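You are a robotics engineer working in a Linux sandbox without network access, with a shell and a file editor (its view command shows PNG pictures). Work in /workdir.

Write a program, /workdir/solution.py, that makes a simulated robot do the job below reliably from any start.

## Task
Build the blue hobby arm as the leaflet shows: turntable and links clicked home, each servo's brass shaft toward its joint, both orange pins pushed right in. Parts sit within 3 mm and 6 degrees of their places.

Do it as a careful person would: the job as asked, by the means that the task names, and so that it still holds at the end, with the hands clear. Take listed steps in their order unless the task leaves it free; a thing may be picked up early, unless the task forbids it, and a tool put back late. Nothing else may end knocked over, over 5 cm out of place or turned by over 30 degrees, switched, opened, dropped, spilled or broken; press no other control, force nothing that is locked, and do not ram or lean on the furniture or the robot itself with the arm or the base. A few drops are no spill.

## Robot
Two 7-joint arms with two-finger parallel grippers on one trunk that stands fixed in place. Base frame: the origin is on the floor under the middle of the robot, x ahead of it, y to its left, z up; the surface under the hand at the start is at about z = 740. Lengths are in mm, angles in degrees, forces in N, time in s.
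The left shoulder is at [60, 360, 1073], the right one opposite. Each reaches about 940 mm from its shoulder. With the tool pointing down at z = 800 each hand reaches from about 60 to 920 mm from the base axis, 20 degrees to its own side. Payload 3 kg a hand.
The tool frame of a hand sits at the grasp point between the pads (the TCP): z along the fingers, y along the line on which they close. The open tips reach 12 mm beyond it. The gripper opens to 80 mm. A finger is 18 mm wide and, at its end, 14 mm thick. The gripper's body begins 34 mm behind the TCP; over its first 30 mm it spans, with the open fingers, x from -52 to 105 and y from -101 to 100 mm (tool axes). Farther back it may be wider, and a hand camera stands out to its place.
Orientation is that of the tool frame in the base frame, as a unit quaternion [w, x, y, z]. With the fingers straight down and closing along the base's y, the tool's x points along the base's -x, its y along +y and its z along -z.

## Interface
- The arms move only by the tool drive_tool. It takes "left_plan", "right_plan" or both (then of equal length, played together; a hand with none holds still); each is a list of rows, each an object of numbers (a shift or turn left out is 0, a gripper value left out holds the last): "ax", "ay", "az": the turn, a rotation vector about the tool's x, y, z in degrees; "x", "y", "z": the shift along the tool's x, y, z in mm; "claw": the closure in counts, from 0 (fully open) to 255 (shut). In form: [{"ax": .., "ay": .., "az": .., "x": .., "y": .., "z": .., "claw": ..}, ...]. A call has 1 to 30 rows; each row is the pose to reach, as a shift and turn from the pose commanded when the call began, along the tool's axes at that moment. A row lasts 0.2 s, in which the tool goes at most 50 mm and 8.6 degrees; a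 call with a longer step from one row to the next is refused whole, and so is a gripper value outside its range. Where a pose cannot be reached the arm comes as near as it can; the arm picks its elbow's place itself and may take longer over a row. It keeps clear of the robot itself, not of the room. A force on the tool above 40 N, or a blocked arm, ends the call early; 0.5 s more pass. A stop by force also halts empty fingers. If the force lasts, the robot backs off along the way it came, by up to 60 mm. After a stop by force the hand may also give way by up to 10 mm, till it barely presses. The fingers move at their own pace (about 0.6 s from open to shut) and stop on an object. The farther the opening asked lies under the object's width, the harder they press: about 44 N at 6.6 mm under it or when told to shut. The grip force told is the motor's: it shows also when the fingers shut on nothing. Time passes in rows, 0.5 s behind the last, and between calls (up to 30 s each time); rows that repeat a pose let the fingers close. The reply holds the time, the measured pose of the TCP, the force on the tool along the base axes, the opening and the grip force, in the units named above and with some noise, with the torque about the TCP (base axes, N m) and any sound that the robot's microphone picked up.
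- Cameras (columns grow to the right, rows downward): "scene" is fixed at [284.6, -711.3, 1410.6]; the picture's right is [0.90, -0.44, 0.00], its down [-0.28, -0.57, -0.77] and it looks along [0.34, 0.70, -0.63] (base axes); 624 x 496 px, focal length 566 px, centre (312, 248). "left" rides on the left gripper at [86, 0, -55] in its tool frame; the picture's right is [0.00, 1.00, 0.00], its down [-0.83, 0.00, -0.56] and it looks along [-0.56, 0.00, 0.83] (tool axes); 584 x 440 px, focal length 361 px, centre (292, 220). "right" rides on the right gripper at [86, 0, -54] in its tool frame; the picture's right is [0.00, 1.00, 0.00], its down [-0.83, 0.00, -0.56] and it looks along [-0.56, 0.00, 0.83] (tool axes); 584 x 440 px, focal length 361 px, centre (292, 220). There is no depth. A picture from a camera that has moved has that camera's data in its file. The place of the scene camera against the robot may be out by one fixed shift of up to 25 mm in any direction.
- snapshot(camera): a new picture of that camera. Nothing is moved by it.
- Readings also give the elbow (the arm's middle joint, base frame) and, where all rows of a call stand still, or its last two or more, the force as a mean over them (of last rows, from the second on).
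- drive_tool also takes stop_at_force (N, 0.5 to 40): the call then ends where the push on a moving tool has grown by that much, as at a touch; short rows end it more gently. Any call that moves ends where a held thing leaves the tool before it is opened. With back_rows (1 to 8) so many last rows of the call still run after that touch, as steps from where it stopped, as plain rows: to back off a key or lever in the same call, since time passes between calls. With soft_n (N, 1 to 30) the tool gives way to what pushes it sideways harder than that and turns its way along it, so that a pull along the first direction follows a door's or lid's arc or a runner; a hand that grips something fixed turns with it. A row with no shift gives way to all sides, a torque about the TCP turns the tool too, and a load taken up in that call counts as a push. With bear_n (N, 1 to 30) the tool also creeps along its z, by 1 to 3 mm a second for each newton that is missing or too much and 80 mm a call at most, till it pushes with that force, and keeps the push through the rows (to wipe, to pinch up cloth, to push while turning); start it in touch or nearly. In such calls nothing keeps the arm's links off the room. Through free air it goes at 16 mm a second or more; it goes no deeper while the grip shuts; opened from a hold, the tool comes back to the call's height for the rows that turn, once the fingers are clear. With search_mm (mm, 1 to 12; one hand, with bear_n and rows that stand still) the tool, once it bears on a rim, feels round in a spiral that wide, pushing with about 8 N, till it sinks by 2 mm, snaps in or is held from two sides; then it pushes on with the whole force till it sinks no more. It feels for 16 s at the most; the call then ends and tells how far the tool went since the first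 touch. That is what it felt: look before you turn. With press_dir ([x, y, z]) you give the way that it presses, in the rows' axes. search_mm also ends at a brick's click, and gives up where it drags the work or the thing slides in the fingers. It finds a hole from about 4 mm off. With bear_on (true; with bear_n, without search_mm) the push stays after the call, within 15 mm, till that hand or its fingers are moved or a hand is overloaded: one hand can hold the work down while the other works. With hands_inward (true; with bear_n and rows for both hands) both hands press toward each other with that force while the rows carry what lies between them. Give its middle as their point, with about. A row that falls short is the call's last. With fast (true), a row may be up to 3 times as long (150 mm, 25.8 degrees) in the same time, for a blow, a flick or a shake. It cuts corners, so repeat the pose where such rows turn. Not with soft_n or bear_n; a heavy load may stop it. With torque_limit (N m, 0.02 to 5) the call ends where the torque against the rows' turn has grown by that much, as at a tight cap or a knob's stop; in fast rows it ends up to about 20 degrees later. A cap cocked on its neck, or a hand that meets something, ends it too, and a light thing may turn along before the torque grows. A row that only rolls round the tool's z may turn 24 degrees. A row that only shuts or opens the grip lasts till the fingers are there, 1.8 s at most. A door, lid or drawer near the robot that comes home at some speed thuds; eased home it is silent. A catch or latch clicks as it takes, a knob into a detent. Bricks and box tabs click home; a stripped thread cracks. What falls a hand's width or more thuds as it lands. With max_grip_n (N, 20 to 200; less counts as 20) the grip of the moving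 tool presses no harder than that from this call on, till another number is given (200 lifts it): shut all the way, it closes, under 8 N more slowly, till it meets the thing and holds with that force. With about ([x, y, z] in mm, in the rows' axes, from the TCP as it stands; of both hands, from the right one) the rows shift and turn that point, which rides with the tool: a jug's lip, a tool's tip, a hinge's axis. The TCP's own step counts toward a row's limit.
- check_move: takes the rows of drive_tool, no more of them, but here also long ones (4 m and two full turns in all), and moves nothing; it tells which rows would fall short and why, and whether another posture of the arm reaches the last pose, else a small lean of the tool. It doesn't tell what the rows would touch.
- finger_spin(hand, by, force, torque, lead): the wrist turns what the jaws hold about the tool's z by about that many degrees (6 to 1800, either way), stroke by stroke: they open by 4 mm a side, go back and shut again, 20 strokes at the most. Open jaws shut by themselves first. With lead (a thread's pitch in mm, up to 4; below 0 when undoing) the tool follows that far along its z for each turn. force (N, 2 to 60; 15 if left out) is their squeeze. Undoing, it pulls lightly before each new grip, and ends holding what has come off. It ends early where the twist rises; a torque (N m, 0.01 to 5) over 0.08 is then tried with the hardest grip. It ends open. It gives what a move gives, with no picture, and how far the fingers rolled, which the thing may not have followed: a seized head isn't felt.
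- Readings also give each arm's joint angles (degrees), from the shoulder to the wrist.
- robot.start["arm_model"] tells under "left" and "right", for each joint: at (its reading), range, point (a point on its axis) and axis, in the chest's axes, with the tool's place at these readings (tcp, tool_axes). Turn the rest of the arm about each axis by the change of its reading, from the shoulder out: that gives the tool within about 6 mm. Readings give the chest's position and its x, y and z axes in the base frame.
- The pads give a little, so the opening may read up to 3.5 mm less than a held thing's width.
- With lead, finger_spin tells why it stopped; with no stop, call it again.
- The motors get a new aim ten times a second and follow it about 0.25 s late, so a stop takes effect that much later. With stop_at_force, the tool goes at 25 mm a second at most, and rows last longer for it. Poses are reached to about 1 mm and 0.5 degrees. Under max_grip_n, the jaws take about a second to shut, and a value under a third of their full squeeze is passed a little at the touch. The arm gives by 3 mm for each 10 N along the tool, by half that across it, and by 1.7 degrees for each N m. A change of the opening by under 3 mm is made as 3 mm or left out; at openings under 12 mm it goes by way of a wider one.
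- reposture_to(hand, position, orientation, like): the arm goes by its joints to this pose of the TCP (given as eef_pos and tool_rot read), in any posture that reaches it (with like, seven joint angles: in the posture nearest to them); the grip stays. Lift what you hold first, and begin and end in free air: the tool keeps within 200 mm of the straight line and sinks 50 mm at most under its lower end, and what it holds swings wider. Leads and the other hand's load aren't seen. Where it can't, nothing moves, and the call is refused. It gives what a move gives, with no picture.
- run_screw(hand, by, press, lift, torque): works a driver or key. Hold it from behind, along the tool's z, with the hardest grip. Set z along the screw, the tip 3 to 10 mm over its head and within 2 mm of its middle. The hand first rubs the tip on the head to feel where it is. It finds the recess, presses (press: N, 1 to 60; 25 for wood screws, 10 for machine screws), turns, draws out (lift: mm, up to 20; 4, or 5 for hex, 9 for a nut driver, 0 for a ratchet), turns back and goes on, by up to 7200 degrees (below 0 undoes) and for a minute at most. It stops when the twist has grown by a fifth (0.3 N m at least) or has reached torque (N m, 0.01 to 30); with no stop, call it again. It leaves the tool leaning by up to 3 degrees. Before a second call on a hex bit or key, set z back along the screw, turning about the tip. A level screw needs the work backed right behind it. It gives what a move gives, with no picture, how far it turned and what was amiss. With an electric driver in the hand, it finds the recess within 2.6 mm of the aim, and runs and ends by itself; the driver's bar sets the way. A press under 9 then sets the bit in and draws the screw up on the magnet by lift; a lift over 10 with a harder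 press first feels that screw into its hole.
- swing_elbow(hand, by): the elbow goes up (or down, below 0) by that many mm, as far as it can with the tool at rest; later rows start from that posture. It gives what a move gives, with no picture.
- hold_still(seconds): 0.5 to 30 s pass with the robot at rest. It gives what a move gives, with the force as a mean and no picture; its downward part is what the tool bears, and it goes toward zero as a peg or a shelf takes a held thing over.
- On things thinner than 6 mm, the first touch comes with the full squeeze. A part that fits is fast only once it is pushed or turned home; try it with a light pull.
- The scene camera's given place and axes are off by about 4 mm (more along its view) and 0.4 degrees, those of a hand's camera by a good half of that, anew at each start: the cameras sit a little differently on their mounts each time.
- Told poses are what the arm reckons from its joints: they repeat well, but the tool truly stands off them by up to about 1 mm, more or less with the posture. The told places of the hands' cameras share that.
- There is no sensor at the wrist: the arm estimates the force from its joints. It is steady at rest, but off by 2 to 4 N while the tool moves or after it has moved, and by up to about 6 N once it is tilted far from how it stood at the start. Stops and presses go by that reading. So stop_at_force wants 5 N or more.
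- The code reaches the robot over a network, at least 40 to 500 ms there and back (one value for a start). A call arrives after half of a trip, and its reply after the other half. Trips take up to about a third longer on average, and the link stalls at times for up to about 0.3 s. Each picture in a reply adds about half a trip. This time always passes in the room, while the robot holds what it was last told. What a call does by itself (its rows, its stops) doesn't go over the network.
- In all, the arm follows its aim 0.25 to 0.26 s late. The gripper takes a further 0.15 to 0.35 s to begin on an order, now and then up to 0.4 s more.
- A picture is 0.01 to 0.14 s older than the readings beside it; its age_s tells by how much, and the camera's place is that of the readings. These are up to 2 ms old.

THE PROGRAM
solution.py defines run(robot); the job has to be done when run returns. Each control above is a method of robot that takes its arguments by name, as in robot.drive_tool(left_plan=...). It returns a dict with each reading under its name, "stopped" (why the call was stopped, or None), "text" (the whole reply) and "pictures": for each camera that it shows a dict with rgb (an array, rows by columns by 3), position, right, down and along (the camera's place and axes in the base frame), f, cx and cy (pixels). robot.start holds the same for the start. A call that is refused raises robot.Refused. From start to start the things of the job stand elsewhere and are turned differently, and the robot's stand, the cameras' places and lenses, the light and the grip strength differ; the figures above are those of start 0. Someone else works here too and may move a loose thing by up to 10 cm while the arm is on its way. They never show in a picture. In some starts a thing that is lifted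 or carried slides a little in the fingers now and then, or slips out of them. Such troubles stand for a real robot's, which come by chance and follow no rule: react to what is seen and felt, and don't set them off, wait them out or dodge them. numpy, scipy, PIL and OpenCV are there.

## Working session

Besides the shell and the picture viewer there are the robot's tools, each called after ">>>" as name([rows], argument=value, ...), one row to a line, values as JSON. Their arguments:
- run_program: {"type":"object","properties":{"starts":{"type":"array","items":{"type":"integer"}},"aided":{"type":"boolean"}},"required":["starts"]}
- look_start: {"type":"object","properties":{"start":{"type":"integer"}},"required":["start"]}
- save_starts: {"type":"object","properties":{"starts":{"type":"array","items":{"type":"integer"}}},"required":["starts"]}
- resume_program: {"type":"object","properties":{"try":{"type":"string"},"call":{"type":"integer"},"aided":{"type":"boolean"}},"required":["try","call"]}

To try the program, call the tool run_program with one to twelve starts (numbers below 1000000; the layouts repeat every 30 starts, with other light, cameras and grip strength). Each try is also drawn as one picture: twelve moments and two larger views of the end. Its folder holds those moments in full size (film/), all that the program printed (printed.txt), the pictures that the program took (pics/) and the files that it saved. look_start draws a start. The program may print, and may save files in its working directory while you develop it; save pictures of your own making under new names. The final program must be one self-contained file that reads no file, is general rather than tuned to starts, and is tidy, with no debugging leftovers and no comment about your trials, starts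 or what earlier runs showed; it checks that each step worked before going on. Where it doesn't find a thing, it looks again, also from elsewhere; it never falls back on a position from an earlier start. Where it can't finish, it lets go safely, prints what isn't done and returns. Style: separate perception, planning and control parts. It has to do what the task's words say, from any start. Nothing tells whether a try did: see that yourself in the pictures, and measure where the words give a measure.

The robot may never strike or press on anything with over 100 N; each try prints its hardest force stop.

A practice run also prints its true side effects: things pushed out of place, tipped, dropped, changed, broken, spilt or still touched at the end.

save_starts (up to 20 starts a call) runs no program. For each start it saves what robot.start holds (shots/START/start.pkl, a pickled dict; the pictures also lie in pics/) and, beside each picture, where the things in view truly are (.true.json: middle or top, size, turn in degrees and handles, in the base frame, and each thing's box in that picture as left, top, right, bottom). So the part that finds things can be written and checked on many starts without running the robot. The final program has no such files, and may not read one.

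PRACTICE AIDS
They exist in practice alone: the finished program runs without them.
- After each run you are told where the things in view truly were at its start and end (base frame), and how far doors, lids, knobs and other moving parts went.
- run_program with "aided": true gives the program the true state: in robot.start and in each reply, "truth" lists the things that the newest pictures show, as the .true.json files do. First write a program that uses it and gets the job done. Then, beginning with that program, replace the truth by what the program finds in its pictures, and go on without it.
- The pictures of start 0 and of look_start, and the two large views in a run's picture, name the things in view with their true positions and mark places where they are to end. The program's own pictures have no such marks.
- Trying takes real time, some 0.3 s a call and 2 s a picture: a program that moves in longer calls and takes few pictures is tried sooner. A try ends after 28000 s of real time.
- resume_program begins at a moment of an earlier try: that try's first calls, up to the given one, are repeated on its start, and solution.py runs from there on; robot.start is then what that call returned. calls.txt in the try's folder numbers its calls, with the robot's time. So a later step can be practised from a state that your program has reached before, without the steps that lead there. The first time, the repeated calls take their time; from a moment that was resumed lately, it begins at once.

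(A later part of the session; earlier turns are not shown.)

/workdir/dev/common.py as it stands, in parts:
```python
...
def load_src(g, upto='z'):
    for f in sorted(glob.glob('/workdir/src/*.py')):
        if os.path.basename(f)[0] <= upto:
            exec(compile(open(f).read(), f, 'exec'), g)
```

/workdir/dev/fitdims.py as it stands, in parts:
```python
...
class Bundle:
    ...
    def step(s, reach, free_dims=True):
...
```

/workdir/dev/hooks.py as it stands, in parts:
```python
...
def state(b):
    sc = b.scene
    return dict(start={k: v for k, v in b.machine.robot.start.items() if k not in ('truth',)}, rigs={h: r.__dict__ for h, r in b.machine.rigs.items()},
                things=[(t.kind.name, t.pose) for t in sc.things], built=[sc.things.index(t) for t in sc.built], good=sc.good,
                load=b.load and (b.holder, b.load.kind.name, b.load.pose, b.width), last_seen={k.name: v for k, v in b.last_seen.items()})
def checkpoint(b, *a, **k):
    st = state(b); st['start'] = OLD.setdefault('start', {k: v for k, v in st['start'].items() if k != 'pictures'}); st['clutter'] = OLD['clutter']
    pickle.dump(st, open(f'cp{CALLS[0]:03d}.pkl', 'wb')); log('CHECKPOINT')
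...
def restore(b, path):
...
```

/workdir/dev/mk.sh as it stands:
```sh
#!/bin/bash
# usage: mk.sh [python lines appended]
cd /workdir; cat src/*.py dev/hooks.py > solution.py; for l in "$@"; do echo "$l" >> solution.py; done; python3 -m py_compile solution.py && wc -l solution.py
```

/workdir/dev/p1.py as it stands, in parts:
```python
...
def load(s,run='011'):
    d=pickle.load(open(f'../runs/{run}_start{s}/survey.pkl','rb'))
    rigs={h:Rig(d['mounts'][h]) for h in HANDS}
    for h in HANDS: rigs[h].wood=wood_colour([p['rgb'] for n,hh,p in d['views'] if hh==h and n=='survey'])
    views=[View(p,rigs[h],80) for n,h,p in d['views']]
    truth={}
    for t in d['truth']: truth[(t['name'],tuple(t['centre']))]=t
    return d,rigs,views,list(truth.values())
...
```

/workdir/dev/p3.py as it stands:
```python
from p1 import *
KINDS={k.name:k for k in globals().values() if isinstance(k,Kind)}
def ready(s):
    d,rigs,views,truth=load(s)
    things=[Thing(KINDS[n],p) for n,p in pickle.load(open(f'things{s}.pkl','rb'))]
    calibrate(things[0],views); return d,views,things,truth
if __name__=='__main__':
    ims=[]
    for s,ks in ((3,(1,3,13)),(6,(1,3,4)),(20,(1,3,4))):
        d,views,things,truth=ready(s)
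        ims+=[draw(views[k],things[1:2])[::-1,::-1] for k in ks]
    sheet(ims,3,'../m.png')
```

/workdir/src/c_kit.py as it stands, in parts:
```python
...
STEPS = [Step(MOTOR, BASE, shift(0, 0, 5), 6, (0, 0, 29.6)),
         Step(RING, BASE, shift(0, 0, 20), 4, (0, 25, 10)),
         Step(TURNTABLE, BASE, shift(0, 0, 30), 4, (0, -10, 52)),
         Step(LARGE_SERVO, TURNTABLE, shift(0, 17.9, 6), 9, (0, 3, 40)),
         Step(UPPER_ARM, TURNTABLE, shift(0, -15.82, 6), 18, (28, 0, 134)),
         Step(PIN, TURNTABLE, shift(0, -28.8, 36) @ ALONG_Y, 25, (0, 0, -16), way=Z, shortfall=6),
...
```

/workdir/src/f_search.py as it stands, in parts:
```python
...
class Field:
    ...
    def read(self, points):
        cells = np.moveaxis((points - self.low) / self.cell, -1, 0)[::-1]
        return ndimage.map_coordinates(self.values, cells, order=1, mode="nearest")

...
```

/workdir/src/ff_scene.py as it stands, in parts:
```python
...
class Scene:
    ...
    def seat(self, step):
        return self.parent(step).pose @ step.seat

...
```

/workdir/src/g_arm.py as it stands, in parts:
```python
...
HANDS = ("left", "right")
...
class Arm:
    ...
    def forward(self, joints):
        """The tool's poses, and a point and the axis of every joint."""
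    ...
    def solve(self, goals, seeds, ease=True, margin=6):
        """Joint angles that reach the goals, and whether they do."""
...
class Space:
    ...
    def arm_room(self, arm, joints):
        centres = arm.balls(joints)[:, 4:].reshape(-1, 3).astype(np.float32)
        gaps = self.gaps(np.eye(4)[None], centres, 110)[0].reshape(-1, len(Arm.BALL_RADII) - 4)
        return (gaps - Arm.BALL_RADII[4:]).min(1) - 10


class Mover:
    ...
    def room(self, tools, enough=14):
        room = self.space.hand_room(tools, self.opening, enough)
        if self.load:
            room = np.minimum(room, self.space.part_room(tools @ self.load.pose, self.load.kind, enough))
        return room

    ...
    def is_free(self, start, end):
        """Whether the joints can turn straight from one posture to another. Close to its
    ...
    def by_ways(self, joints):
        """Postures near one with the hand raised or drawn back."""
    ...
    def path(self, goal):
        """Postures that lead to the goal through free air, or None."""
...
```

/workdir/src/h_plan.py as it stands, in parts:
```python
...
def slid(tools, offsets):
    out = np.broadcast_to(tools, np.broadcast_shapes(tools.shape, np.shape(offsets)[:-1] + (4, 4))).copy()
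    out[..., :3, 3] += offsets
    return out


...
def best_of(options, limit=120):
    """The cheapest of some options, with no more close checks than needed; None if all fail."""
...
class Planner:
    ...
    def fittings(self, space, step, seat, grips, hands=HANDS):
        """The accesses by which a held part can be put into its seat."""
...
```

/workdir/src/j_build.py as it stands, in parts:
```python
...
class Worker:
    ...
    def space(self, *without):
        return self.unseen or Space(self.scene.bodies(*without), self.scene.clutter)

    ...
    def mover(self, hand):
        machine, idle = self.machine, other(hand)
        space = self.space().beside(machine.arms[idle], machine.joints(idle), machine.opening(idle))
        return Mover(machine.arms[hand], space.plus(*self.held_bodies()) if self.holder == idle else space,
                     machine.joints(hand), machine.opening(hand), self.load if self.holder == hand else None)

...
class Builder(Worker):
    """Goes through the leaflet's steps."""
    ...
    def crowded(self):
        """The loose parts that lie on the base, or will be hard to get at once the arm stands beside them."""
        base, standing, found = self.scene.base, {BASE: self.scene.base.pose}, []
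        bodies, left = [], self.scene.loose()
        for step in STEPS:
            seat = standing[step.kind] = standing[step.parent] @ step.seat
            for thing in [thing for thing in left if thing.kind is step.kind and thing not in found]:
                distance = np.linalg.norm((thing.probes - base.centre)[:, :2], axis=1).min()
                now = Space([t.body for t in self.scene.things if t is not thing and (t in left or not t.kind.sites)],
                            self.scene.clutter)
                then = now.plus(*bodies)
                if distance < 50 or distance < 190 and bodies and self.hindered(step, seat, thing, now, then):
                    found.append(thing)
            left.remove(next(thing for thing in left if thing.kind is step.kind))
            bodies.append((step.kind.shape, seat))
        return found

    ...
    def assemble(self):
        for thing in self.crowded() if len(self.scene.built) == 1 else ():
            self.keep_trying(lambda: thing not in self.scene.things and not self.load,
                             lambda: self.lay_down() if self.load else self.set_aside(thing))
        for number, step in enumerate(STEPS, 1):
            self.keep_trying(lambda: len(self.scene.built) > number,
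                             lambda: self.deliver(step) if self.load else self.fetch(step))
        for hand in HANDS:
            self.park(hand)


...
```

```bash
cd /workdir && cat src/h_plan.py; cat dev/q1.py dev/common.py
```

```text
class Grip:
    """A way to hold a thing: the tool's pose in the thing's frame, the width between the pads, and a cost."""

    def __init__(self, tool, width, cost=0.0):
        self.tool, self.width, self.cost = tool, width, cost

    def opening(self, spare):
        return round(min(max(self.width + spare, 13), 80))


@lru_cache(None)
def grips_of(kind):
    grips, symmetric = [], len(kind.symmetries) > 1
    for middle, axis, width, cost in kind.sites:
        points, needs = hand_points(round(width + 4))
        along = unit(np.cross(axis, Y) if axis[2] else -Z)
        for closing in (axis,) if symmetric else (axis, -axis):
            level = pose(np.array([np.cross(closing, along), closing, along]).T, middle)
            for short, extra in ((0, 0), (4, 0.6), (7, 2)):
                tools = np.array([level @ turn(Y, angle) @ shift(0, 0, -PAD_MIDDLE - short)
                                  for angle in range(0, 360, 15 if symmetric else 10)])
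                clear = (kind.shape.gap(apply(tools, points), 10) - needs).min(1) > 0
                grips += [Grip(tool, width, cost + extra) for tool in tools[clear]]
    return grips


def slid(tools, offsets):
    out = np.broadcast_to(tools, np.broadcast_shapes(tools.shape, np.shape(offsets)[:-1] + (4, 4))).copy()
    out[..., :3, 3] += offsets
    return out


def track(tool, way, length):
    """Poses along a straight way, closer together at its start."""
    return slid(tool, np.array([0, 0.1, 0.24, 0.42, 0.68, 1])[:, None] * length * way)


def crowding(room):
    """The cost of having little spare room."""
    return np.where(room < 0, np.inf, 1.2 * np.exp(-np.maximum(room, 0) / 2.5))


def follows(arm, space, joints, goals):
    """Whether an arm can go from a posture to some nearby poses without a change of posture."""
    found, reached = arm.solve(np.array(goals), joints, ease=False, margin=4)
    return reached.all() and np.abs(found - joints).max() < 0.6 and space.arm_room(arm, found).min() > 0


class Access:
    """How a hand gets at a thing at some place: with which grip and posture, along which
    way (lift) the thing leaves the place, and along which (retreat) the empty hand does."""

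    RETREAT = 55.0

    def __init__(self, arm, space, thing, grip, lift, joints, cost):
        self.arm, self.space, self.thing, self.grip, self.lift = arm, space, thing, grip, lift
        self.joints, self.cost, self.tool = joints, cost, thing.pose @ grip.tool
        self.opening = self.retreat = None

    @cached_property
    def extra(self):
        """What a close check adds to the cost; it also settles the opening and the retreat."""
        loaded = track(self.tool, self.lift, 1)
        cost = crowding(self.space.hand_room(loaded, self.grip.width).min() + 0.5) / 2
        with_thing, least = self.space.plus(self.thing.body), np.inf
        for spare, dearer in ((14, 0), (7, 0.5)) if np.isfinite(cost) else ():
            for way in (-self.tool[:3, 2], unit(self.lift)):
                empty = track(self.tool, way, self.RETREAT)
                own = dearer + crowding(with_thing.hand_room(empty, self.grip.opening(spare)).min())
                if own < least - 0.05 and follows(self.arm, self.space, self.joints, [empty[-1], loaded[-1]]):
                    least, self.opening, self.retreat = own, self.grip.opening(spare), way * self.RETREAT
        return float(cost + least)


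class Combination:
    """Several choices, of which each is made at its best."""

    def __init__(self, cost, *choices):
        self.choices, self.cost = choices, cost + sum(min(option.cost for option in choice) for choice in choices)
        self.own_cost, self.chosen = cost, []

    @cached_property
    def extra(self):
        for choice in self.choices:
            self.chosen.append(best_of(choice, 12))
            if not self.chosen[-1]:
                return np.inf
        return self.own_cost + sum(option.cost + option.extra for option in self.chosen) - self.cost


def best_of(options, limit=120):
    """The cheapest of some options, with no more close checks than needed; None if all fail."""
    best, least = None, np.inf
    for option in sorted(options, key=lambda option: option.cost)[:limit]:
        if option.cost + 0.3 < least and option.cost + option.extra < least:
            best, least = option, option.cost + option.extra
    return best


def by_grip(accesses):
    groups = {}
    for access in accesses:
        groups.setdefault((access.arm, access.grip), []).append(access)
    return groups


def pairings(picks, placings):
    """The combinations of a pick and a placing by one hand with one grip."""
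    picks, placings = by_grip(picks), by_grip(placings)
    return [Combination(key[1].cost, picks[key], placings[key]) for key in picks if key in placings]


def varied(accesses, count):
    """The cheapest accesses, less those whose grips are much like one of a cheaper access."""
    left, kept = sorted(accesses, key=lambda access: access.cost + access.grip.cost), []
    features = np.array([[*access.grip.tool[:3, 3] / 7, *access.grip.tool[:3, ::2].ravel() / 0.35] for access in left])
    open_ones = np.ones(len(left), bool)
    while open_ones.any() and len(kept) < count:
        kept.append(left[open_ones.argmax()])
        open_ones &= np.linalg.norm(features - features[open_ones.argmax()], axis=1) > 1
    return kept


class Handover:
    """A part goes from the hand of one access to that of another, in the air near a spot."""

    SPARE = 12

    def __init__(self, giver, taker, spot, room):
        self.giver, self.taker, self.spot = giver, taker, spot
        self.cost = sum(access.cost + access.grip.cost for access in (giver, taker)) + 2 * crowding(room)
        self.where = self.postures = None

    def meetings(self):
        """Poses of the part at which each hand points to the other's side."""
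        giving, taking = self.giver.grip.tool[:3, 2], self.taker.grip.tool[:3, 2]
        across = SIDE[self.taker.arm.hand] * Y
        level = pose(Rotation.align_vectors([across], [giving - taking])[0].as_matrix())
        level = level @ shift(-(self.giver.grip.tool + self.taker.grip.tool)[:3, 3] / 2)
        return np.array([shift(self.spot + height * Z) @ turn(Z, yaw) @ turn(Y, roll) @ level
                         for height in (0, 70) for yaw in (0, -30, 30) for roll in range(0, 360, 30)])

    @cached_property
    def extra(self):
        """What a close check adds to the cost; it also settles where and in which postures the hands meet."""
        pair, kind = (self.giver, self.taker), self.taker.thing.kind
        for one, another in (pair, pair[::-1]):
            near = Space([(kind.shape, shift(2 * TABLE * Z)),
                          (hand_shape(another.grip.opening(self.SPARE)), shift(2 * TABLE * Z) @ another.grip.tool)])
            way = track(shift(2 * TABLE * Z) @ one.grip.tool, -one.grip.tool[:3, 2], Access.RETREAT)
            if near.hand_room(way, one.grip.opening(self.SPARE)).min() < 0:
                return np.inf
        if not np.isfinite(self.giver.extra + self.taker.extra):
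            return np.inf
        space, places = self.taker.space, self.meetings()
        for access in pair:
            tools = places @ access.grip.tool
            places = places[(tools[:, 2, 2] < 0.35) & (space.hand_room(tools, 40, 30) > 25)]
            if not len(places):
                return np.inf
        joints, costs = zip(*[Mover(a.arm, space, a.arm.home, 40).postures(places @ a.grip.tool) for a in pair])
        costs = sum(costs) + (places[:, 2, 3] - self.spot[2]) / 200
        for i in np.argsort(costs)[:min(6, np.isfinite(costs).sum())]:
            if all(self.keeps_clear(pair[a], joints[a][i], pair[1 - a], joints[1 - a][i], places[i]) for a in (0, 1)):
                self.where, self.postures = places[i], (joints[0][i], joints[1][i])
                return self.giver.extra + self.taker.extra + costs[i]
        return np.inf

    def keeps_clear(self, access, joints, another, its_joints, where):
        tool = where @ access.grip.tool
        links = Space([], balls=list(zip(another.arm.balls(its_joints)[0], Arm.BALL_RADII)))
        space = self.taker.space.beside(another.arm, its_joints, 40)
        return links.hand_room(tool[None], 40)[0] > 5 and follows(
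            access.arm, space, joints, [tool, tool @ shift(-Access.RETREAT * Z)])


def handovers(givers, takers, spot):
    """The handovers from some accesses to others in which the hands seem to miss each other."""
    found = []
    for hand in HANDS:
        own = varied([access for access in givers if access.arm.hand == hand], 40)
        others = varied([access for access in takers if access.arm.hand != hand], 150)
        points = hand_points(30)[0][spread(hand_points(30)[0], 260)]
        for giver in own if others else ():
            tools = (inverse(giver.grip.tool) @ np.array([taker.grip.tool for taker in others])).astype(np.float32)
            rooms = hand_shape(30).gap(apply(tools, points), 14).min(1) - 5
            found += [Handover(giver, taker, spot, room) for taker, room in zip(others, rooms) if room > 0]
    return found


def look_pose(mount, eye, heading, dip):
    """The tool's pose at which its camera is at the eye and looks so."""
    camera = shift(eye) @ turn(Z, heading) @ turn(Y, 90 + dip) @ turn(Z, 90)
    return camera @ inverse(mount)


class Planner:
    """Chooses grips, places and viewpoints for two arms."""

    def __init__(self, arms):
        self.arms = arms

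    def accesses(self, space, kind, places, grips, lift, hands):
        """The accesses to a thing at any of some places that pass a first check."""
        if not grips:
            return []
        tools = (places[:, None] @ np.array([grip.tool for grip in grips])).reshape(-1, 4, 4)
        openings = np.tile([grip.opening(7) for grip in grips], len(places))
        left = np.flatnonzero((tools[:, 2, 2] < 0.3) & (apply(tools, hand_shape(20).corners)[..., 2].min(1) > TABLE))
        room = np.full(len(tools), -1.0)
        for opening in set(openings[left]):
            own = left[openings[left] == opening]
            room[own] = space.hand_room(tools[own], opening)
        left, found = np.flatnonzero(room > 0), []
        for arm in [self.arms[hand] for hand in hands] if len(left) else ():
            joints, costs = Mover(arm, space, arm.home, 80).postures(tools[left])
            found += [Access(arm, space, Thing(kind, places[i // len(grips)]), grips[i % len(grips)], lift, posture, cost)
                      for i, posture, cost in zip(left, joints, costs + crowding(room[left]) / 2) if np.isfinite(cost)]
        return found

    def picks(self, space, thing, grips=None):
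        places = thing.pose @ thing.kind.symmetries
        return self.accesses(space, thing.kind, places, grips or grips_of(thing.kind), 60 * Z, HANDS)

    def fittings(self, space, step, seat, grips, hands=HANDS):
        """The accesses by which a held part can be put into its seat."""
        way = seat[:3, :3] @ step.way
        places = slid(seat @ step.kind.symmetries, -step.shortfall * way)
        found = self.accesses(space, step.kind, places, grips, -way * (step.depth + 15 - step.shortfall), hands)
        for access in found:
            access.cost += 0.6 * (1 - access.tool[:3, 2] @ way)
        return found

    def direct(self, space, step, seat, picks):
        """The best pick and fitting with one grip, or None."""
        grips = list(dict.fromkeys(pick.grip for pick in picks))
        return best_of(pairings(picks, self.fittings(space, step, seat, grips)))

    def press(self, space, step, part, seat):
        """The arm, the tool's pose and the posture with which shut jaws touch a part's button, or None."""
        way, button = seat[:3, :3] @ step.way, apply(part.pose, step.button)
        frame = pose(Rotation.align_vectors([way], [Z])[0].as_matrix(), button)
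        tilts = np.tile(np.arange(-75, 76, 15), 12)
        tools = np.array([frame @ turn(Z, 30 * (i // 11)) @ turn(Y, tilt) @ shift(8.8 * np.sign(tilt), 0, -11.7)
                          for i, tilt in enumerate(tilts)])
        depth = (seat[:3, 3] - part.pose[:3, 3]) @ way
        with_part = space.plus(part.body)
        room = np.min([space.hand_room(slid(tools, (depth + 1) * way), 0)]
                      + [with_part.hand_room(slid(tools, -back * way), 0) for back in (8, 18, 30)], 0)
        left, options = np.flatnonzero(room > 0), []
        for arm in self.arms.values() if len(left) else ():
            joints, costs = Mover(arm, space, arm.home, 0).postures(tools[left])
            options += zip(costs + crowding(room[left]) + np.abs(tilts[left]) / 60, [arm] * len(left), tools[left], joints)
        for cost, arm, tool, joints in sorted(options, key=lambda option: option[0]):
            if np.isfinite(cost) and follows(arm, space, joints, [slid(tool, -30 * way), slid(tool, (depth + 5) * way)]):
                return arm, tool, joints
        return None

    def lookouts(self, mover, mount, points, distance, unlike=()):
        """Poses and postures from which a hand's camera sees some points well, and not from
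        the same side as some other eyes; the best first."""
        middle = points.mean(0)
        aims = [(heading, dip, far) for heading in range(0, 360, 20) for dip in (22, 38, 54, 70) for far in (1, 1.3, 1.8)]
        ways = np.array([(turn(Z, heading) @ turn(Y, dip))[:3, 0] for heading, dip, _ in aims])
        eyes = middle - ways * distance * np.array(aims)[:, 2:]
        tools = np.array([look_pose(mount, eye, heading, dip) for eye, (heading, dip, _) in zip(eyes, aims)])
        costs = crowding(mover.room(tools) - 10) + 1.5 * np.log(np.array(aims)[:, 2])
        for eye in unlike:
            costs += 2.5 * (ways @ unit(middle - eye)) ** 2
        left = np.flatnonzero(np.isfinite(costs))
        if not len(left):
            return []
        joints, strains = mover.postures(tools[left])
        costs[left] += strains
        for i in left[np.isfinite(strains)]:
            costs[i] += 8 * mover.space.hidden(eyes[i], points).mean()
        return [(tools[left[i]], joints[i]) for i in np.argsort(costs[left]) if np.isfinite(strains[i])]

    def layings(self, space, kind, grips, hands, base):
        """The accesses by which a held part can be laid down on a bare spot, away from the base."""
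        spots, bare = space.clutter.bare_spots(18)
        radius = kind.shape.radius
        room = bare
        for shape, where in space.bodies:
            room = np.minimum(room, cKDTree(apply(where, shape.creases[0])[:, :2]).query(spots[:, :2])[0])
        from_base = np.linalg.norm((spots - base.centre)[:, :2], axis=1)
        worth = (np.minimum(room - radius, 70) - np.maximum(190 + radius / 2 - from_base, 0)
                 - 0.15 * np.linalg.norm((spots - (450, 0, 0))[:, :2], axis=1))
        worth[(room < radius + 12) | (spots[:, 0] > base.centre[0])] = -np.inf
        places = []
        while len(places) < 2 and np.isfinite(worth.max()):
            spot = spots[worth.argmax()]
            worth[np.linalg.norm(spots - spot, axis=1) < 80] = -np.inf
            yaws = range(0, 360, 30) if len(kind.firm_rests) > 1 else range(0, 360, 15)
            places.append([shift(spot + 0.5 * Z) @ turn(Z, yaw) @ shift(*-apply(rest, kind.shape.centre)[:2], 0) @ rest @ same
                           for rest in kind.firm_rests for yaw in yaws for same in kind.symmetries[:8 if kind is PIN else 2]])
        return self.accesses(space, kind, np.vstack(places), grips, 60 * Z, hands) if places else []
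from p3 import *
def world(s):
    if os.path.exists(f'world{s}.pkl'):
        T,cl,st,mounts=pickle.load(open(f'world{s}.pkl','rb')); c=Clutter.__new__(Clutter); c.__dict__=cl
        return [Thing(KINDS[n],p) for n,p in T],c,st,mounts
    d,rigs,views,truth=load(s,'010' if s==2 else '011')
    things=[Thing(KINDS[n],p) for n,p in pickle.load(open(f'things{s}.pkl','rb'))]
    for t in things:
        if t.kind in (SMALL_SERVO,LARGE_SERVO) and t.pose[2,2]<0: t.pose=t.pose@t.kind.half_turns[1]
    calibrate(things[0],views); c=things[0].centre[:2]
    if sum(t.kind is LEAFLET for t in things)<2: things.append(Thing(LEAFLET,pose(turn(Z,-90)[:3,:3],(*(c+(200,-675)),740))))
    cl=Clutter(views,[t.body for t in things],c-(420,720),c+(320,300))
    st={k:v for k,v in d['start'].items() if k!='pictures'}
    pickle.dump(([(t.kind.name,t.pose) for t in things],cl.__dict__,st,d['mounts']),open(f'world{s}.pkl','wb'))
    return things,cl,st,d['mounts']
def tilt(T): return round(math.degrees(math.acos(np.clip(-T[2,2],-1,1))))
if __name__=='__main__':
  for s in map(int,sys.argv[1:]):
    things,cl,st,_=world(s); pl=Planner({h:Arm(st,h) for h in HANDS}); built={BASE:things[0]}; done=[]; line=f'{s}:'
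    first={t:t.pose for t in things}
    for step in STEPS:
        t0=time.time(); thing=[t for t in things if t.kind is step.kind and t not in done][0]
        seat=built[step.parent].pose@step.seat
        sp=Space([t.body for t in things if t is not thing],cl)
        picks=pl.picks(sp,thing); D=pl.direct(sp,step,seat,picks)
        if not D: b=best_of(picks); b0=b or best_of(pl.picks(Space([(t.kind.shape,first[t]) for t in things if t is not thing],cl),thing))
        line+=f' {step.kind.name[:2]}{step.kind.name[-2:]} '+(f'{D.cost+D.extra:.1f}{D.chosen[0].arm.hand[0]}{tilt(D.chosen[0].tool)}/{tilt(D.chosen[1].tool)}' if D else 'INDIRECT' if b else 'EARLY' if b0 else 'NONE')+(f' {time.time()-t0:.0f}s' if time.time()-t0>5 else '')
        thing.pose=seat; built[step.kind]=thing; done.append(thing)
    print(line,flush=True)
import sys, glob, pickle, os, time
sys.path.insert(0, '/workdir/dev')
from sheet import sheet, label
import numpy as np
np.set_printoptions(precision=2, suppress=True, linewidth=200)
def load_src(g, upto='z'):
    for f in sorted(glob.glob('/workdir/src/*.py')):
        if os.path.basename(f)[0] <= upto:
            exec(compile(open(f).read(), f, 'exec'), g)
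```

```bash
cd /workdir && python3 - <<'E'
p='src/j_build.py'; s=open(p).read()
s=s.replace("""            left.remove(next(thing for thing in left if thing.kind is step.kind))
""","""            left = [thing for thing in left if thing is not next(t for t in left + [None] if not t or t.kind is step.kind)]
""")
s=s.replace("for thing in self.crowded() if len(self.scene.built) == 1 else ():","for thing in self.crowded() if len(self.scene.built) == 1 and not self.load else ():")
open(p,'w').write(s)
E
dev/mk.sh "RESUME='/workdir/runs/012_start25/cp097.pkl'; MAX_TROUBLES=2"
```

```text
2454 solution.py
```

>>> resume_program(try="012_start25", call=97)

```text
start 25: the program ran to its end; ended at 454 s after 112 calls; force stops 0; side effects: wa upper is still touched; picture: runs/014_start25/film.png
truly, at the start (base frame, mm): base motor middle [447.0, -136.0, 755.0], turned 140.0 degrees; ring bearing middle [483.0, 111.0, 745.0], turned 131.0 degrees; large servo middle [716.0, 46.0, 760.0], turned -57.0 degrees; small servo middle [510.0, 37.0, 752.0], turned -64.0 degrees; gripper palm middle [614.0, -132.0, 756.0], turned 140.0 degrees; gripper finger middle [493.0, -335.0, 749.0], turned -70.0 degrees; gripper finger middle [487.0, -22.0, 749.0], turned 63.0 degrees; joint pin middle [535.0, -113.0, 748.0], turned -103.0 degrees; joint pin middle [535.0, -192.0, 748.0], turned -93.0 degrees; turntable middle [646.0, 182.0, 766.0], turned -61.0 degrees; upper arm link middle [757.0, -50.0, 812.0], turned -87.0 degrees; forearm link middle [749.0, -182.0, 764.0], turned -87.0 degrees; finger stand middle [565.0, -255.0, 747.0], turned -90.0 degrees; target cup middle [545.0, -410.0, 762.0], turned 90.0 degrees; target cup middle [655.0,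 -410.0, 762.0], turned 90.0 degrees; screw pack middle [555.0, 445.0, 748.0], turned -98.0 degrees
truly, at the end (base frame, mm): large servo middle [638.0, 15.0, 796.0], turned -90.0 degrees; small servo middle [510.0, 37.0, 752.0], turned -64.0 degrees; gripper palm middle [344.0, -57.0, 756.0], turned 30.0 degrees; gripper finger middle [493.0, -335.0, 749.0], turned -70.0 degrees; gripper finger middle [344.0, 87.0, 749.0], turned 60.0 degrees; joint pin middle [535.0, -113.0, 748.0], turned -103.0 degrees; joint pin middle [535.0, -192.0, 748.0], turned -93.0 degrees; turntable middle [620.0, 15.0, 796.0], turned -90.0 degrees; upper arm link middle [756.0, -49.0, 872.0], turned -87.0 degrees; forearm link middle [749.0, -182.0, 764.0], turned -87.0 degrees; hobby arm leaflet middle [922.0, -61.0, 873.0], turned -91.0 degrees; link stand middle [748.0, -165.0, 753.0], turned -87.0 degrees; finger stand middle [565.0, -255.0, 747.0], turned -90.0 degrees; target cup middle [655.0, -410.0, 762.0], turned 90.0 degrees; target cup middle [545.0, -410.0, 762.0], turned 90.0 degrees
truly, parts that move: white spares box inner wall turns from 90 (shut) to 0 (open) degrees: -0 at the start, -0 to -0 on the way, -0 at the end; white spares box wall top turns from 90 (shut) to 0 (open) degrees: -0 at the start, -0 to -0 on the way, -0 at the end; white spares box right front ear turns from 90 (shut) to 0 (open) degrees: -0 at the start, -0 to -0 on the way, -0 at the end; white spares box front wall turns from 90 (shut) to 0 (open) degrees: -0 at the start, -0 to -0 on the way, -0 at the end; white spares box right side turns from 90 (shut) to 0 (open) degrees: -0 at the start, -0 to -0 on the way, -0 at the end; white spares box right back ear turns from 90 (shut) to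 0 (open) degrees: 0 at the start, 0 to 0 on the way, 0 at the end
209 calls 123s; press; 209:the right arm has no free way.; 209:the right arm has no free way.
```

```bash
cd /workdir/runs/014_start25 && cut -c1-260 log.txt; ls
```

```text
[97 1s] CHECKPOINT
[97 1s] FIT base motor left grip [-0. -0. 21.] w28 tilt 0 open 42 cost 0.4+0.9 at [619.4  15.4 765.6]
[103 8s] anchor base sup 0.80 [0.83, 0.76] like 0.92 n 830 wob [0.3, 0.4] [0.0, -0.0, 0.0, 0.0, 0.0, 0.0]
[103 9s] in_jaws sup 0.78 [0.84, 0.56] like 0.95 n 154 wob [0.0, 0.0] [-0.3, 0.3, 1.1, -0.1, -0.6, -0.0]
[103 9s] misplacement out/aside/angle [19.65  0.69  0.63]
[104 10s]     drive l {} [619.1, 14.7, 780.6] F [0.2, 0.2, 0.2] w 26.6 
[105 10s]     drive l {} [620.0, 15.3, 775.5] F [0.8, -0.5, 0.3] w 26.6 
[105 10s] goal [619.4  15.1 766.8]
[106 11s]     drive l {'stop_at_force': 9} [619.7, 15.0, 766.9] F [0.4, -0.5, 3.8] w 26.6 
[107 12s]     drive l {'bear_n': 20} [620.1, 14.6, 766.5] F [-4.9, 4.1, 19.7] w 26.6 
[108 13s]     drive l {} [619.9, 14.8, 766.7] F [-0.4, 0.1, 1.2] w 41.4 
[109 14s]     drive l {'stop_at_force': 12} [619.3, 14.9, 812.0] F [0.2, 0.8, -0.3] w 41.4 
[111 15s] anchor base sup 0.77 [0.77, 0.77] like 0.93 n 999 wob [0.2, 0.4] [0.0, -0.0, 0.0, 0.0, 0.0, 0.0]
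[111 16s] misplacement out/aside/angle [0.2  0.52 0.15]
[111 16s] measure 0.20229845895186216
[111 16s] CHECKPOINT
[115 19s] review ring bearing sup 0.82 [0.82] like 0.95 n 564 wob [0.1] [-0.0, -0.1, -0.0, 0.1, -0.1, -0.1]
[115 23s] GRASP ring bearing left grip [ 0.  0. 18.] w58 tilt 0 open 72 cost 0.2+0.3 at [483.  110.8 757.6]
[116 23s]     drive l {} [484.2, 109.2, 815.8] F [0.7, -0.3, 1.2] w 72.6 
[118 25s] review ring bearing sup 0.81 [0.82, 0.8] like 0.93 n 1129 wob [0.1, 0.1] [0.1, -0.0, -0.0, -0.0, -0.1, -0.2]
[119 25s]     drive l {} [482.9, 111.1, 789.7] F [0.7, -0.7, 1.2] w 72.6 
[120 26s]     drive l {'stop_at_force': 7} [483.3, 110.6, 758.2] F [1.4, -0.7, 1.4] w 72.6 
[121 27s]     drive l {} [483.3, 110.5, 758.2] F [1.4, -0.6, 1.3] w 56.2 
[122 28s]     drive l {'stop_at_force': 15} [483.7, 110.5, 817.8] F [1.2, 0.8, -1.3] w 56.2 
[122 28s] CHECKPOINT
[122 28s] FIT ring bearing left grip [-0. -0. 18.] w58 tilt 0 open 72 cost 0.1+0.2 at [619.4  15.4 777.6]
[128 33s] anchor base sup 0.77 [0.78, 0.74] like 0.93 n 870 wob [0.3, 0.4] [0.0, -0.0, 0.0, 0.0, -0.0, 0.0]
[128 33s] in_jaws sup 0.84 [0.93, 0.67] like 0.88 n 793 wob [0.0, 0.0] [0.2, 0.3, 0.4, 0.1, 0.3, 0.0]
[128 33s] misplacement out/aside/angle [18.43  0.81  0.61]
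[129 34s]     drive l {} [619.7, 14.8, 789.3] F [0.1, -0.1, 0.3] w 56.2 
[130 35s]     drive l {} [620.0, 15.5, 785.4] F [1.1, 0.4, 0.2] w 56.2 
[130 35s] goal [619.6  15.6 778.1]
[131 36s]     drive l {'stop_at_force': 9} [619.4, 15.6, 778.2] F [1.3, -0.2, 3.3] w 56.2 
[132 37s]     drive l {'bear_n': 20} [620.2, 15.0, 777.9] F [-4.0, 0.9, 20.1] w 56.2 
[133 38s]     drive l {} [620.1, 15.1, 777.9] F [0.7, -1.4, 0.2] w 72.6 
[134 39s]     drive l {'stop_at_force': 12} [619.2, 15.8, 823.0] F [1.2, 0.1, -0.1] w 72.6 
[136 40s] anchor base sup 0.77 [0.75, 0.81] like 0.91 n 661 wob [0.2, 0.3] [0.0, 0.0, 0.0, -0.0, 0.0, 0.0]
[136 40s] misplacement out/aside/angle [0.03 0.2  0.09]
[136 40s] measure 0.02601653013208871
[136 40s] CHECKPOINT
[140 43s] review turntable sup 0.80 [0.8] like 1.00 n 713 wob [0.1] [-0.1, -0.0, 0.2, 0.1, 0.1, 0.1]
[140 44s] GRASP turntable left grip [  0. -16.  39.] w26 tilt 0 open 40 cost 0.1+0.1 at [631.2 174.1 778.9]
[141 45s]     drive l {} [653.9, 178.5, 843.7] F [0.6, -1.0, -0.1] w 39.5 
[143 46s] review turntable sup 0.78 [0.8, 0.76] like 0.99 n 1463 wob [0.1, 0.1] [-0.0, 0.1, -0.0, -0.1, -0.0, 0.1]
[144 47s]     drive l {} [631.3, 173.7, 811.7] F [0.6, -0.3, 0.7] w 39.5 
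[145 48s]     drive l {'stop_at_force': 7} [631.7, 175.1, 778.3] F [0.7, 0.1, 1.4] w 39.5 
[146 48s]     drive l {} [631.7, 175.0, 778.4] F [0.4, -0.7, 0.9] w 25.8 
[147 51s]     drive l {'stop_at_force': 15} [631.1, 174.9, 839.0] F [1.2, 0.1, -0.9] w 25.8 
[147 51s] CHECKPOINT
[147 51s] FIT turntable left grip [ -0. -16.  39.] w26 tilt 0 open 40 cost 0.2+0.1 at [603.6  15.4 808.6]
[151 58s] anchor base sup 0.83 [0.81, 0.84] like 0.81 n 433 wob [0.3, 0.3] [-0.0, 0.0, 0.0, -0.0, 0.0, -0.0]
[151 58s] in_jaws sup 0.75 [0.79, 0.7] like 0.99 n 1259 wob [0.1, 0.1] [-0.7, 0.3, -0.6, 0.0, -0.2, -0.1]
[151 58s] misplacement out/aside/angle [19.22  0.87  0.2 ]
[152 61s]     drive l {} [603.7, 15.2, 819.9] F [1.3, 0.0, -0.2] w 25.8 
[153 62s]     drive l {} [604.3, 16.3, 815.0] F [0.9, -0.2, 0.2] w 25.8 
[153 62s] goal [604.3  16.6 808.2]
[154 64s]     drive l {'stop_at_force': 9} [604.5, 16.1, 809.8] F [-2.6, 0.9, 6.1] w 25.8 
[155 65s]     drive l {'bear_n': 20} [604.8, 16.0, 809.5] F [-8.9, 4.7, 20.5] w 25.8 
[156 66s]     drive l {} [605.5, 15.8, 809.1] F [1.3, 1.0, 0.5] w 39.5 
[157 67s]     drive l {'stop_at_force': 12} [604.8, 17.1, 854.8] F [0.3, -0.5, -0.1] w 39.5 
[159 68s] anchor base sup 0.79 [0.75, 0.84] like 0.63 n 340 wob [0.2, 0.3] [-0.0, -0.0, 0.0, 0.0, -0.0, -0.0]
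[159 68s] misplacement out/aside/angle [1.44 0.31 0.46]
[159 68s] measure 1.4373507732111648
[159 68s] PRESS
[162 71s]     drive r {} [593.1, -124.1, 932.9] F [0.0, -0.7, -1.1] w 0.0 
[164 73s]     drive r {'stop_at_force': 6} [609.2, 14.7, 836.2] F [-0.1, 1.5, 0.4] w 0.0 
[165 74s]     drive r {'bear_n': 25} [610.0, 15.0, 833.5] F [-8.7, -6.4, 25.1] w 0.0 heard: snap
[166 75s]     drive r {} [608.6, 15.6, 851.9] F [-0.2, 1.1, 0.6] w 0.0 
[174 83s] anchor base sup 0.85 [0.85, 0.85] like 0.79 n 513 wob [0.3, 0.4] [0.0, 0.0, -0.0, 0.0, 0.0, 0.0]
[174 83s] misplacement out/aside/angle [0.32 0.03 0.35]
[174 83s] measure 0.31784442399047563
[174 83s] CHECKPOINT
[177 85s] review large servo sup 0.68 [0.68] like 0.83 n 237 wob [0.2] [0.2, 0.1, 0.1, -0.2, 0.0, 0.5]
[177 86s] GRASP large servo left grip [ 0.  3. 31.] w20 tilt 20 open 34 cost 0.3+0.2 at [718.   47.8 771.8]
[178 87s]     drive l {} [730.7, 56.9, 828.3] F [0.1, -0.2, -0.1] w 33.8 
[181 89s] review large servo sup 0.81 [0.79, 0.84] like 0.79 n 420 wob [0.4, 0.3] [0.1, 0.2, 0.3, 0.5, 0.0, -0.5]
[182 89s]     drive l {} [727.3, 54.7, 803.1] F [-0.1, -0.5, 1.1] w 33.8 
[183 90s]     drive l {'stop_at_force': 7} [718.3, 47.6, 771.5] F [-0.3, -0.6, 1.3] w 33.8 
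[184 91s]     drive l {} [718.3, 47.6, 771.5] F [-0.5, -0.3, 0.6] w 19.4 
[185 92s]     drive l {'stop_at_force': 15} [717.8, 47.4, 832.2] F [-0.3, 0.3, -0.8] w 19.4 
[185 92s] CHECKPOINT
[185 92s] FIT large servo left grip [-0.  3. 31.] w20 tilt 20 open 34 cost 0.2+0.1 at [640.1  15.5 807.8]
[190 98s] anchor turntable sup 0.73 [0.76, 0.68] like 0.99 n 810 wob [0.2, 0.3] [-0.1, 0.0, 0.1, 0.1, 0.1, -0.1]
[190 98s] in_jaws sup 0.71 [0.79, 0.65] like 0.82 n 352 wob [0.0, 0.0] [0.2, 0.2, -0.3, 0.1, 0.2, -0.1]
[190 98s] misplacement out/aside/angle [24.03  0.49  0.23]
[191 99s]     drive l {} [640.2, 15.8, 823.7] F [-0.1, 0.4, 0.9] w 19.4 
[192 100s]     drive l {} [640.5, 15.2, 819.6] F [-0.5, 0.2, -0.1] w 19.4 
[192 100s] goal [640.4  15.4 807.8]
[193 101s]     drive l {'stop_at_force': 9} [640.3, 15.4, 808.0] F [0.3, 0.2, 3.4] w 19.4 
[194 103s]     drive l {'bear_n': 20} [641.3, 15.0, 807.9] F [-4.8, 2.3, 18.9] w 19.4 
[195 104s]     drive l {} [641.3, 15.1, 808.0] F [0.3, -0.9, 0.2] w 33.4 
[196 105s]     drive l {'stop_at_force': 12} [659.1, 15.1, 850.5] F [-0.6, -0.4, 0.0] w 33.4 
[198 106s] anchor turntable sup 0.78 [0.81, 0.72] like 1.00 n 753 wob [0.3, 0.3] [-0.0, -0.0, 0.1, 0.1, -0.1, -0.1]
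[198 106s] misplacement out/aside/angle [0.11 0.62 0.83]
[198 106s] measure 0.10755229709483771
[198 106s] CHECKPOINT
[202 110s] review upper arm sup 0.78 [0.78] like 1.00 n 632 wob [0.1] [0.0, 0.3, -0.0, -0.1, 0.1, -0.1]
[202 114s] GRASP upper arm right grip [ 28.   0. 115.] w32 tilt 1 open 46 cost 0.1+0.1 at [742.  -62.1 859.1]
[203 115s]     drive r {} [746.8, -55.4, 932.3] F [1.0, 0.5, 2.1] w 46.4 
[205 116s] review upper arm sup 0.78 [0.78, 0.78] like 0.99 n 1076 wob [0.1, 0.1] [0.1, 0.1, 0.0, 0.1, 0.0, 0.0]
[206 117s]     drive r {} [742.1, -63.1, 893.1] F [-0.1, 0.3, -0.2] w 46.4 
[207 118s]     drive r {'stop_at_force': 7} [741.8, -61.9, 858.6] F [0.3, 0.1, -0.7] w 46.4 
[208 118s]     drive r {} [741.9, -62.0, 858.7] F [0.0, 0.1, -0.7] w 31.5 
[209 121s]     drive r {'stop_at_force': 15} [741.2, -61.5, 918.7] F [1.0, 0.2, -0.3] w 31.5 
[209 121s] CHECKPOINT
[209 121s] FIT upper arm right grip [ 28.  -0. 115.] w32 tilt 0 open 46 cost 0.1+0.1 at [603.3 -12.8 891. ]
[209 122s] PRINT Trying again: the right arm has no free way.
[209 122s] CHECKPOINT
[209 122s] FIT upper arm right grip [ 28.  -0. 115.] w32 tilt 0 open 46 cost 0.1+0.1 at [603.3 -12.8 891. ]
[209 123s] PRINT Trying again: the right arm has no free way.
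calls.txt
cp097.pkl
cp111.pkl
cp122.pkl
cp136.pkl
cp147.pkl
cp174.pkl
cp185.pkl
cp198.pkl
cp209.pkl
film
film.png
log.txt
o103_jaws.jpg
o111_measure.jpg
o115_review.jpg
o118_review.jpg
o128_jaws.jpg
o136_measure.jpg
o140_review.jpg
o143_review.jpg
o151_jaws.jpg
o159_measure.jpg
o174_measure.jpg
o177_review.jpg
o181_review.jpg
o190_jaws.jpg
o198_measure.jpg
o202_review.jpg
o205_review.jpg
pics
printed.txt
solution.py
```

View /workdir/runs/014_start25/film.png

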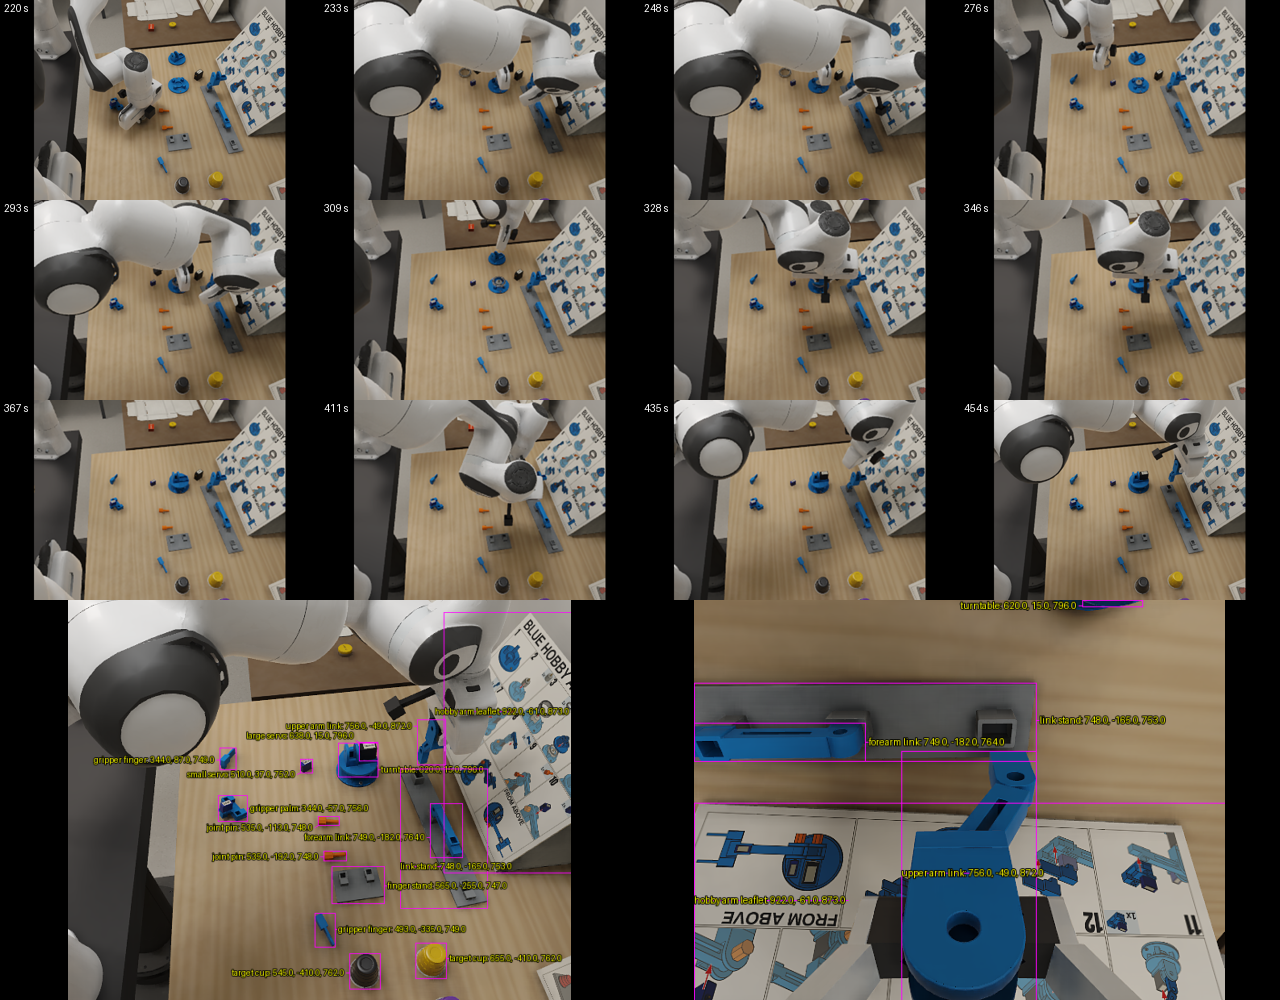

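```bash
cd /workdir && python3 - <<'E'
p='dev/hooks.py'; s=open(p).read()
s=s.replace("good=sc.good,\n","good=sc.good, readings={k: v for k, v in b.machine.readings.items() if k not in ('pictures', 'truth')},\n")
open(p,'w').write(s)
E
cat > dev/off.py <<'E'
"""Offline builder restored from a checkpoint."""
from common import *
load_src(globals())
_cwd=os.getcwd(); os.makedirs('/tmp/off',exist_ok=True); os.chdir('/tmp/off')
exec(open('/workdir/dev/hooks.py').read()); os.chdir(_cwd)
print=builtins.print
def log(*a): builtins.print(*a)
def builder(path):
    st=pickle.load(open(path,'rb'))
    class R:
        start={**st['start'],**st['readings'],'arm_model':st['start']['arm_model'],'chest position':st['start']['chest position'],'pictures':{h:dict(right=X,down=Y,along=Z,position=X) for h in HANDS}}
    b=Builder(R()); restore(b,path); return b
E
dev/mk.sh "RESUME='/workdir/runs/014_start25/cp209.pkl'; MAX_TROUBLES=1"
```

```text
2454 solution.py
```

>>> resume_program(try="014_start25", call=209)

```text
start 25: the program ran to its end; ended at 454 s after 0 calls; force stops 0; side effects: wa upper is still touched; picture: runs/015_start25/film.png
truly, at the start (base frame, mm): base motor middle [447.0, -136.0, 755.0], turned 140.0 degrees; ring bearing middle [483.0, 111.0, 745.0], turned 131.0 degrees; large servo middle [716.0, 46.0, 760.0], turned -57.0 degrees; small servo middle [510.0, 37.0, 752.0], turned -64.0 degrees; gripper palm middle [614.0, -132.0, 756.0], turned 140.0 degrees; gripper finger middle [493.0, -335.0, 749.0], turned -70.0 degrees; gripper finger middle [487.0, -22.0, 749.0], turned 63.0 degrees; joint pin middle [535.0, -113.0, 748.0], turned -103.0 degrees; joint pin middle [535.0, -192.0, 748.0], turned -93.0 degrees;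 turntable middle [646.0, 182.0, 766.0], turned -61.0 degrees; upper arm link middle [757.0, -50.0, 812.0], turned -87.0 degrees; forearm link middle [749.0, -182.0, 764.0], turned -87.0 degrees; finger stand middle [565.0, -255.0, 747.0], turned -90.0 degrees; target cup middle [545.0, -410.0, 762.0], turned 90.0 degrees; target cup middle [655.0, -410.0, 762.0], turned 90.0 degrees; screw pack middle [555.0, 445.0, 748.0], turned -98.0 degrees
truly, at the end (base frame, mm): base motor middle [620.0, 15.0, 760.0], turned -172.0 degrees; large servo middle [638.0, 15.0, 796.0], turned -90.0 degrees; small servo middle [510.0, 37.0, 752.0], turned -64.0 degrees; gripper palm middle [344.0, -57.0, 756.0], turned 30.0 degrees; gripper finger middle [493.0, -335.0, 749.0], turned -70.0 degrees; gripper finger middle [344.0, 87.0, 749.0], turned 60.0 degrees; joint pin middle [535.0, -113.0, 748.0], turned -103.0 degrees; joint pin middle [535.0, -192.0, 748.0], turned -93.0 degrees; turntable middle [620.0, 15.0, 796.0], turned -90.0 degrees; upper arm link middle [756.0, -49.0, 872.0], turned -87.0 degrees; forearm link middle [749.0, -182.0, 764.0], turned -87.0 degrees; hobby arm leaflet middle [922.0, -61.0, 873.0], turned -91.0 degrees; link stand middle [748.0, -165.0, 753.0], turned -87.0 degrees; finger stand middle [565.0, -255.0, 747.0], turned -90.0 degrees; target cup middle [655.0, -410.0, 762.0], turned 90.0 degrees; target cup middle [545.0, -410.0, 762.0], turned 90.0 degrees
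truly, parts that move: white spares box right front ear turns from 90 (shut) to 0 (open) degrees: -0 at the start, -0 to -0 on the way, -0 at the end; white spares box right back ear turns from 90 (shut) to 0 (open) degrees: 0 at the start, 0 to 0 on the way, 0 at the end; white spares box right side turns from 90 (shut) to 0 (open) degrees: -0 at the start, -0 to -0 on the way, -0 at the end; white spares box inner wall turns from 90 (shut) to 0 (open) degrees: -0 at the start, -0 to -0 on the way, -0 at the end; white spares box wall top turns from 90 (shut) to 0 (open) degrees: -0 at the start, -0 to -0 on the way, -0 at the end; white spares box front wall turns from 90 (shut) to 0 (open) degrees: -0 at the start, -0 to -0 on the way, -0 at the end; white spares box right lid wing turns from 90 (shut) to 0 (open) degrees: 0 at the start, 0 to 0 on the way, 0 at the end
209 calls 89s; 209:the right arm has no free way.
```

```bash
cd /workdir/dev && export OMP_NUM_THREADS=1 OPENBLAS_NUM_THREADS=1 && cat > /tmp/t.py <<'E'
import sys; sys.path.insert(0,'/workdir/dev')
from off import *
b=builder('/workdir/runs/015_start25/cp209.pkl')
step=STEPS[4]; space,seat=b.space(),b.scene.seat(step)
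f=best_of(b.planner.fittings(space,step,seat,[b.grip],[b.holder]))
m=b.mover('right'); print(np.degrees(m.joints),np.degrees(f.joints))
goal=m.arm.solve(slid(f.tool,f.lift)[None],f.joints,ease=False,margin=3)[0][0]
vias=np.array([m.joints,goal]+m.by_ways(m.joints)+m.by_ways(goal)+[m.arm.home])
T=m.arm.forward(vias)[0]
for v,t,r,a in zip(vias,T,m.room(T),m.space.arm_room(m.arm,vias)): print(np.degrees(v).round(),t[:3,3].round(),round(r,1),round(a,1), m.is_free(m.joints,v), m.is_free(v,goal))
E
python3 /tmp/t.py
```

```text
[21.3 44.3  2.9 75.  -0.7 60.5 20.4] [ 28.56  29.11   4.38 105.7   -2.94  45.11  34.41]
[21. 44.  3. 75. -1. 60. 20.] [741. -62. 920.] 14.0 25.0 True False
[ 28.  26.   5. 105.  -3.  49.  34.] [603. -13. 924.] 0.6 25.0 False True
[23. 40.  1. 71.  1. 68. 20.] [741. -62. 990.] 14.0 25.0 True False
[23. 39.  1. 62.  1. 79. 20.] [ 741.  -62. 1070.] 14.0 25.0 True False
[23. 24.  1. 72.  1. 83. 20.] [ 687.  -85. 1160.] 14.0 25.0 True False
[ 22.  13.   1. 110.   1.  57.  19.] [ 616. -117. 1020.] 14.0 25.0 True False
[23. 39.  1. 66.  1. 75. 20.] [ 742.  -64. 1040.] 14.0 25.0 True False
[ 22.  -3.   1. 103.   1.  80.  20.] [ 562. -140. 1200.] 14.0 25.0 True False
[  7.  -7.   6. 133.  -1.  60.  20.] [ 513. -263. 1021.] 14.0 25.0 True False
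[  7.  -7.   6. 133.   1.  54.  20.] [ 536. -254. 1029.] 14.0 25.0 True False
[ 32.  21.   1. 102.  -0.  57.  33.] [603. -13. 994.] 14.0 25.0 True False
[32. 17.  1. 96. -0. 67. 33.] [ 603.  -13. 1074.] 14.0 25.0 True False
[ 31.   4.   1. 100.  -0.  76.  33.] [ 554.  -44. 1164.] 14.0 25.0 True False
[ 31.  -4.   2. 130.   0.  53.  32.] [ 488.  -86. 1024.] 14.0 25.0 True False
[32. 18.  1. 99. -0. 63. 33.] [ 603.  -13. 1044.] 14.0 25.0 True False
[ 30. -20.   2. 120.   1.  80.  32.] [ 439. -118. 1204.] 14.0 25.0 True False
[  7.  -7.   6. 133.  -3.  49.  34.] [ 556. -256. 1038.] 14.0 25.0 True False
[  7.  -7.   6. 133.   1.  54.  34.] [ 536. -254. 1029.] 14.0 25.0 True False
[  7.  -7.   6. 133.   1.  54.  12.] [ 536. -254. 1029.] 14.0 25.0 True False
```

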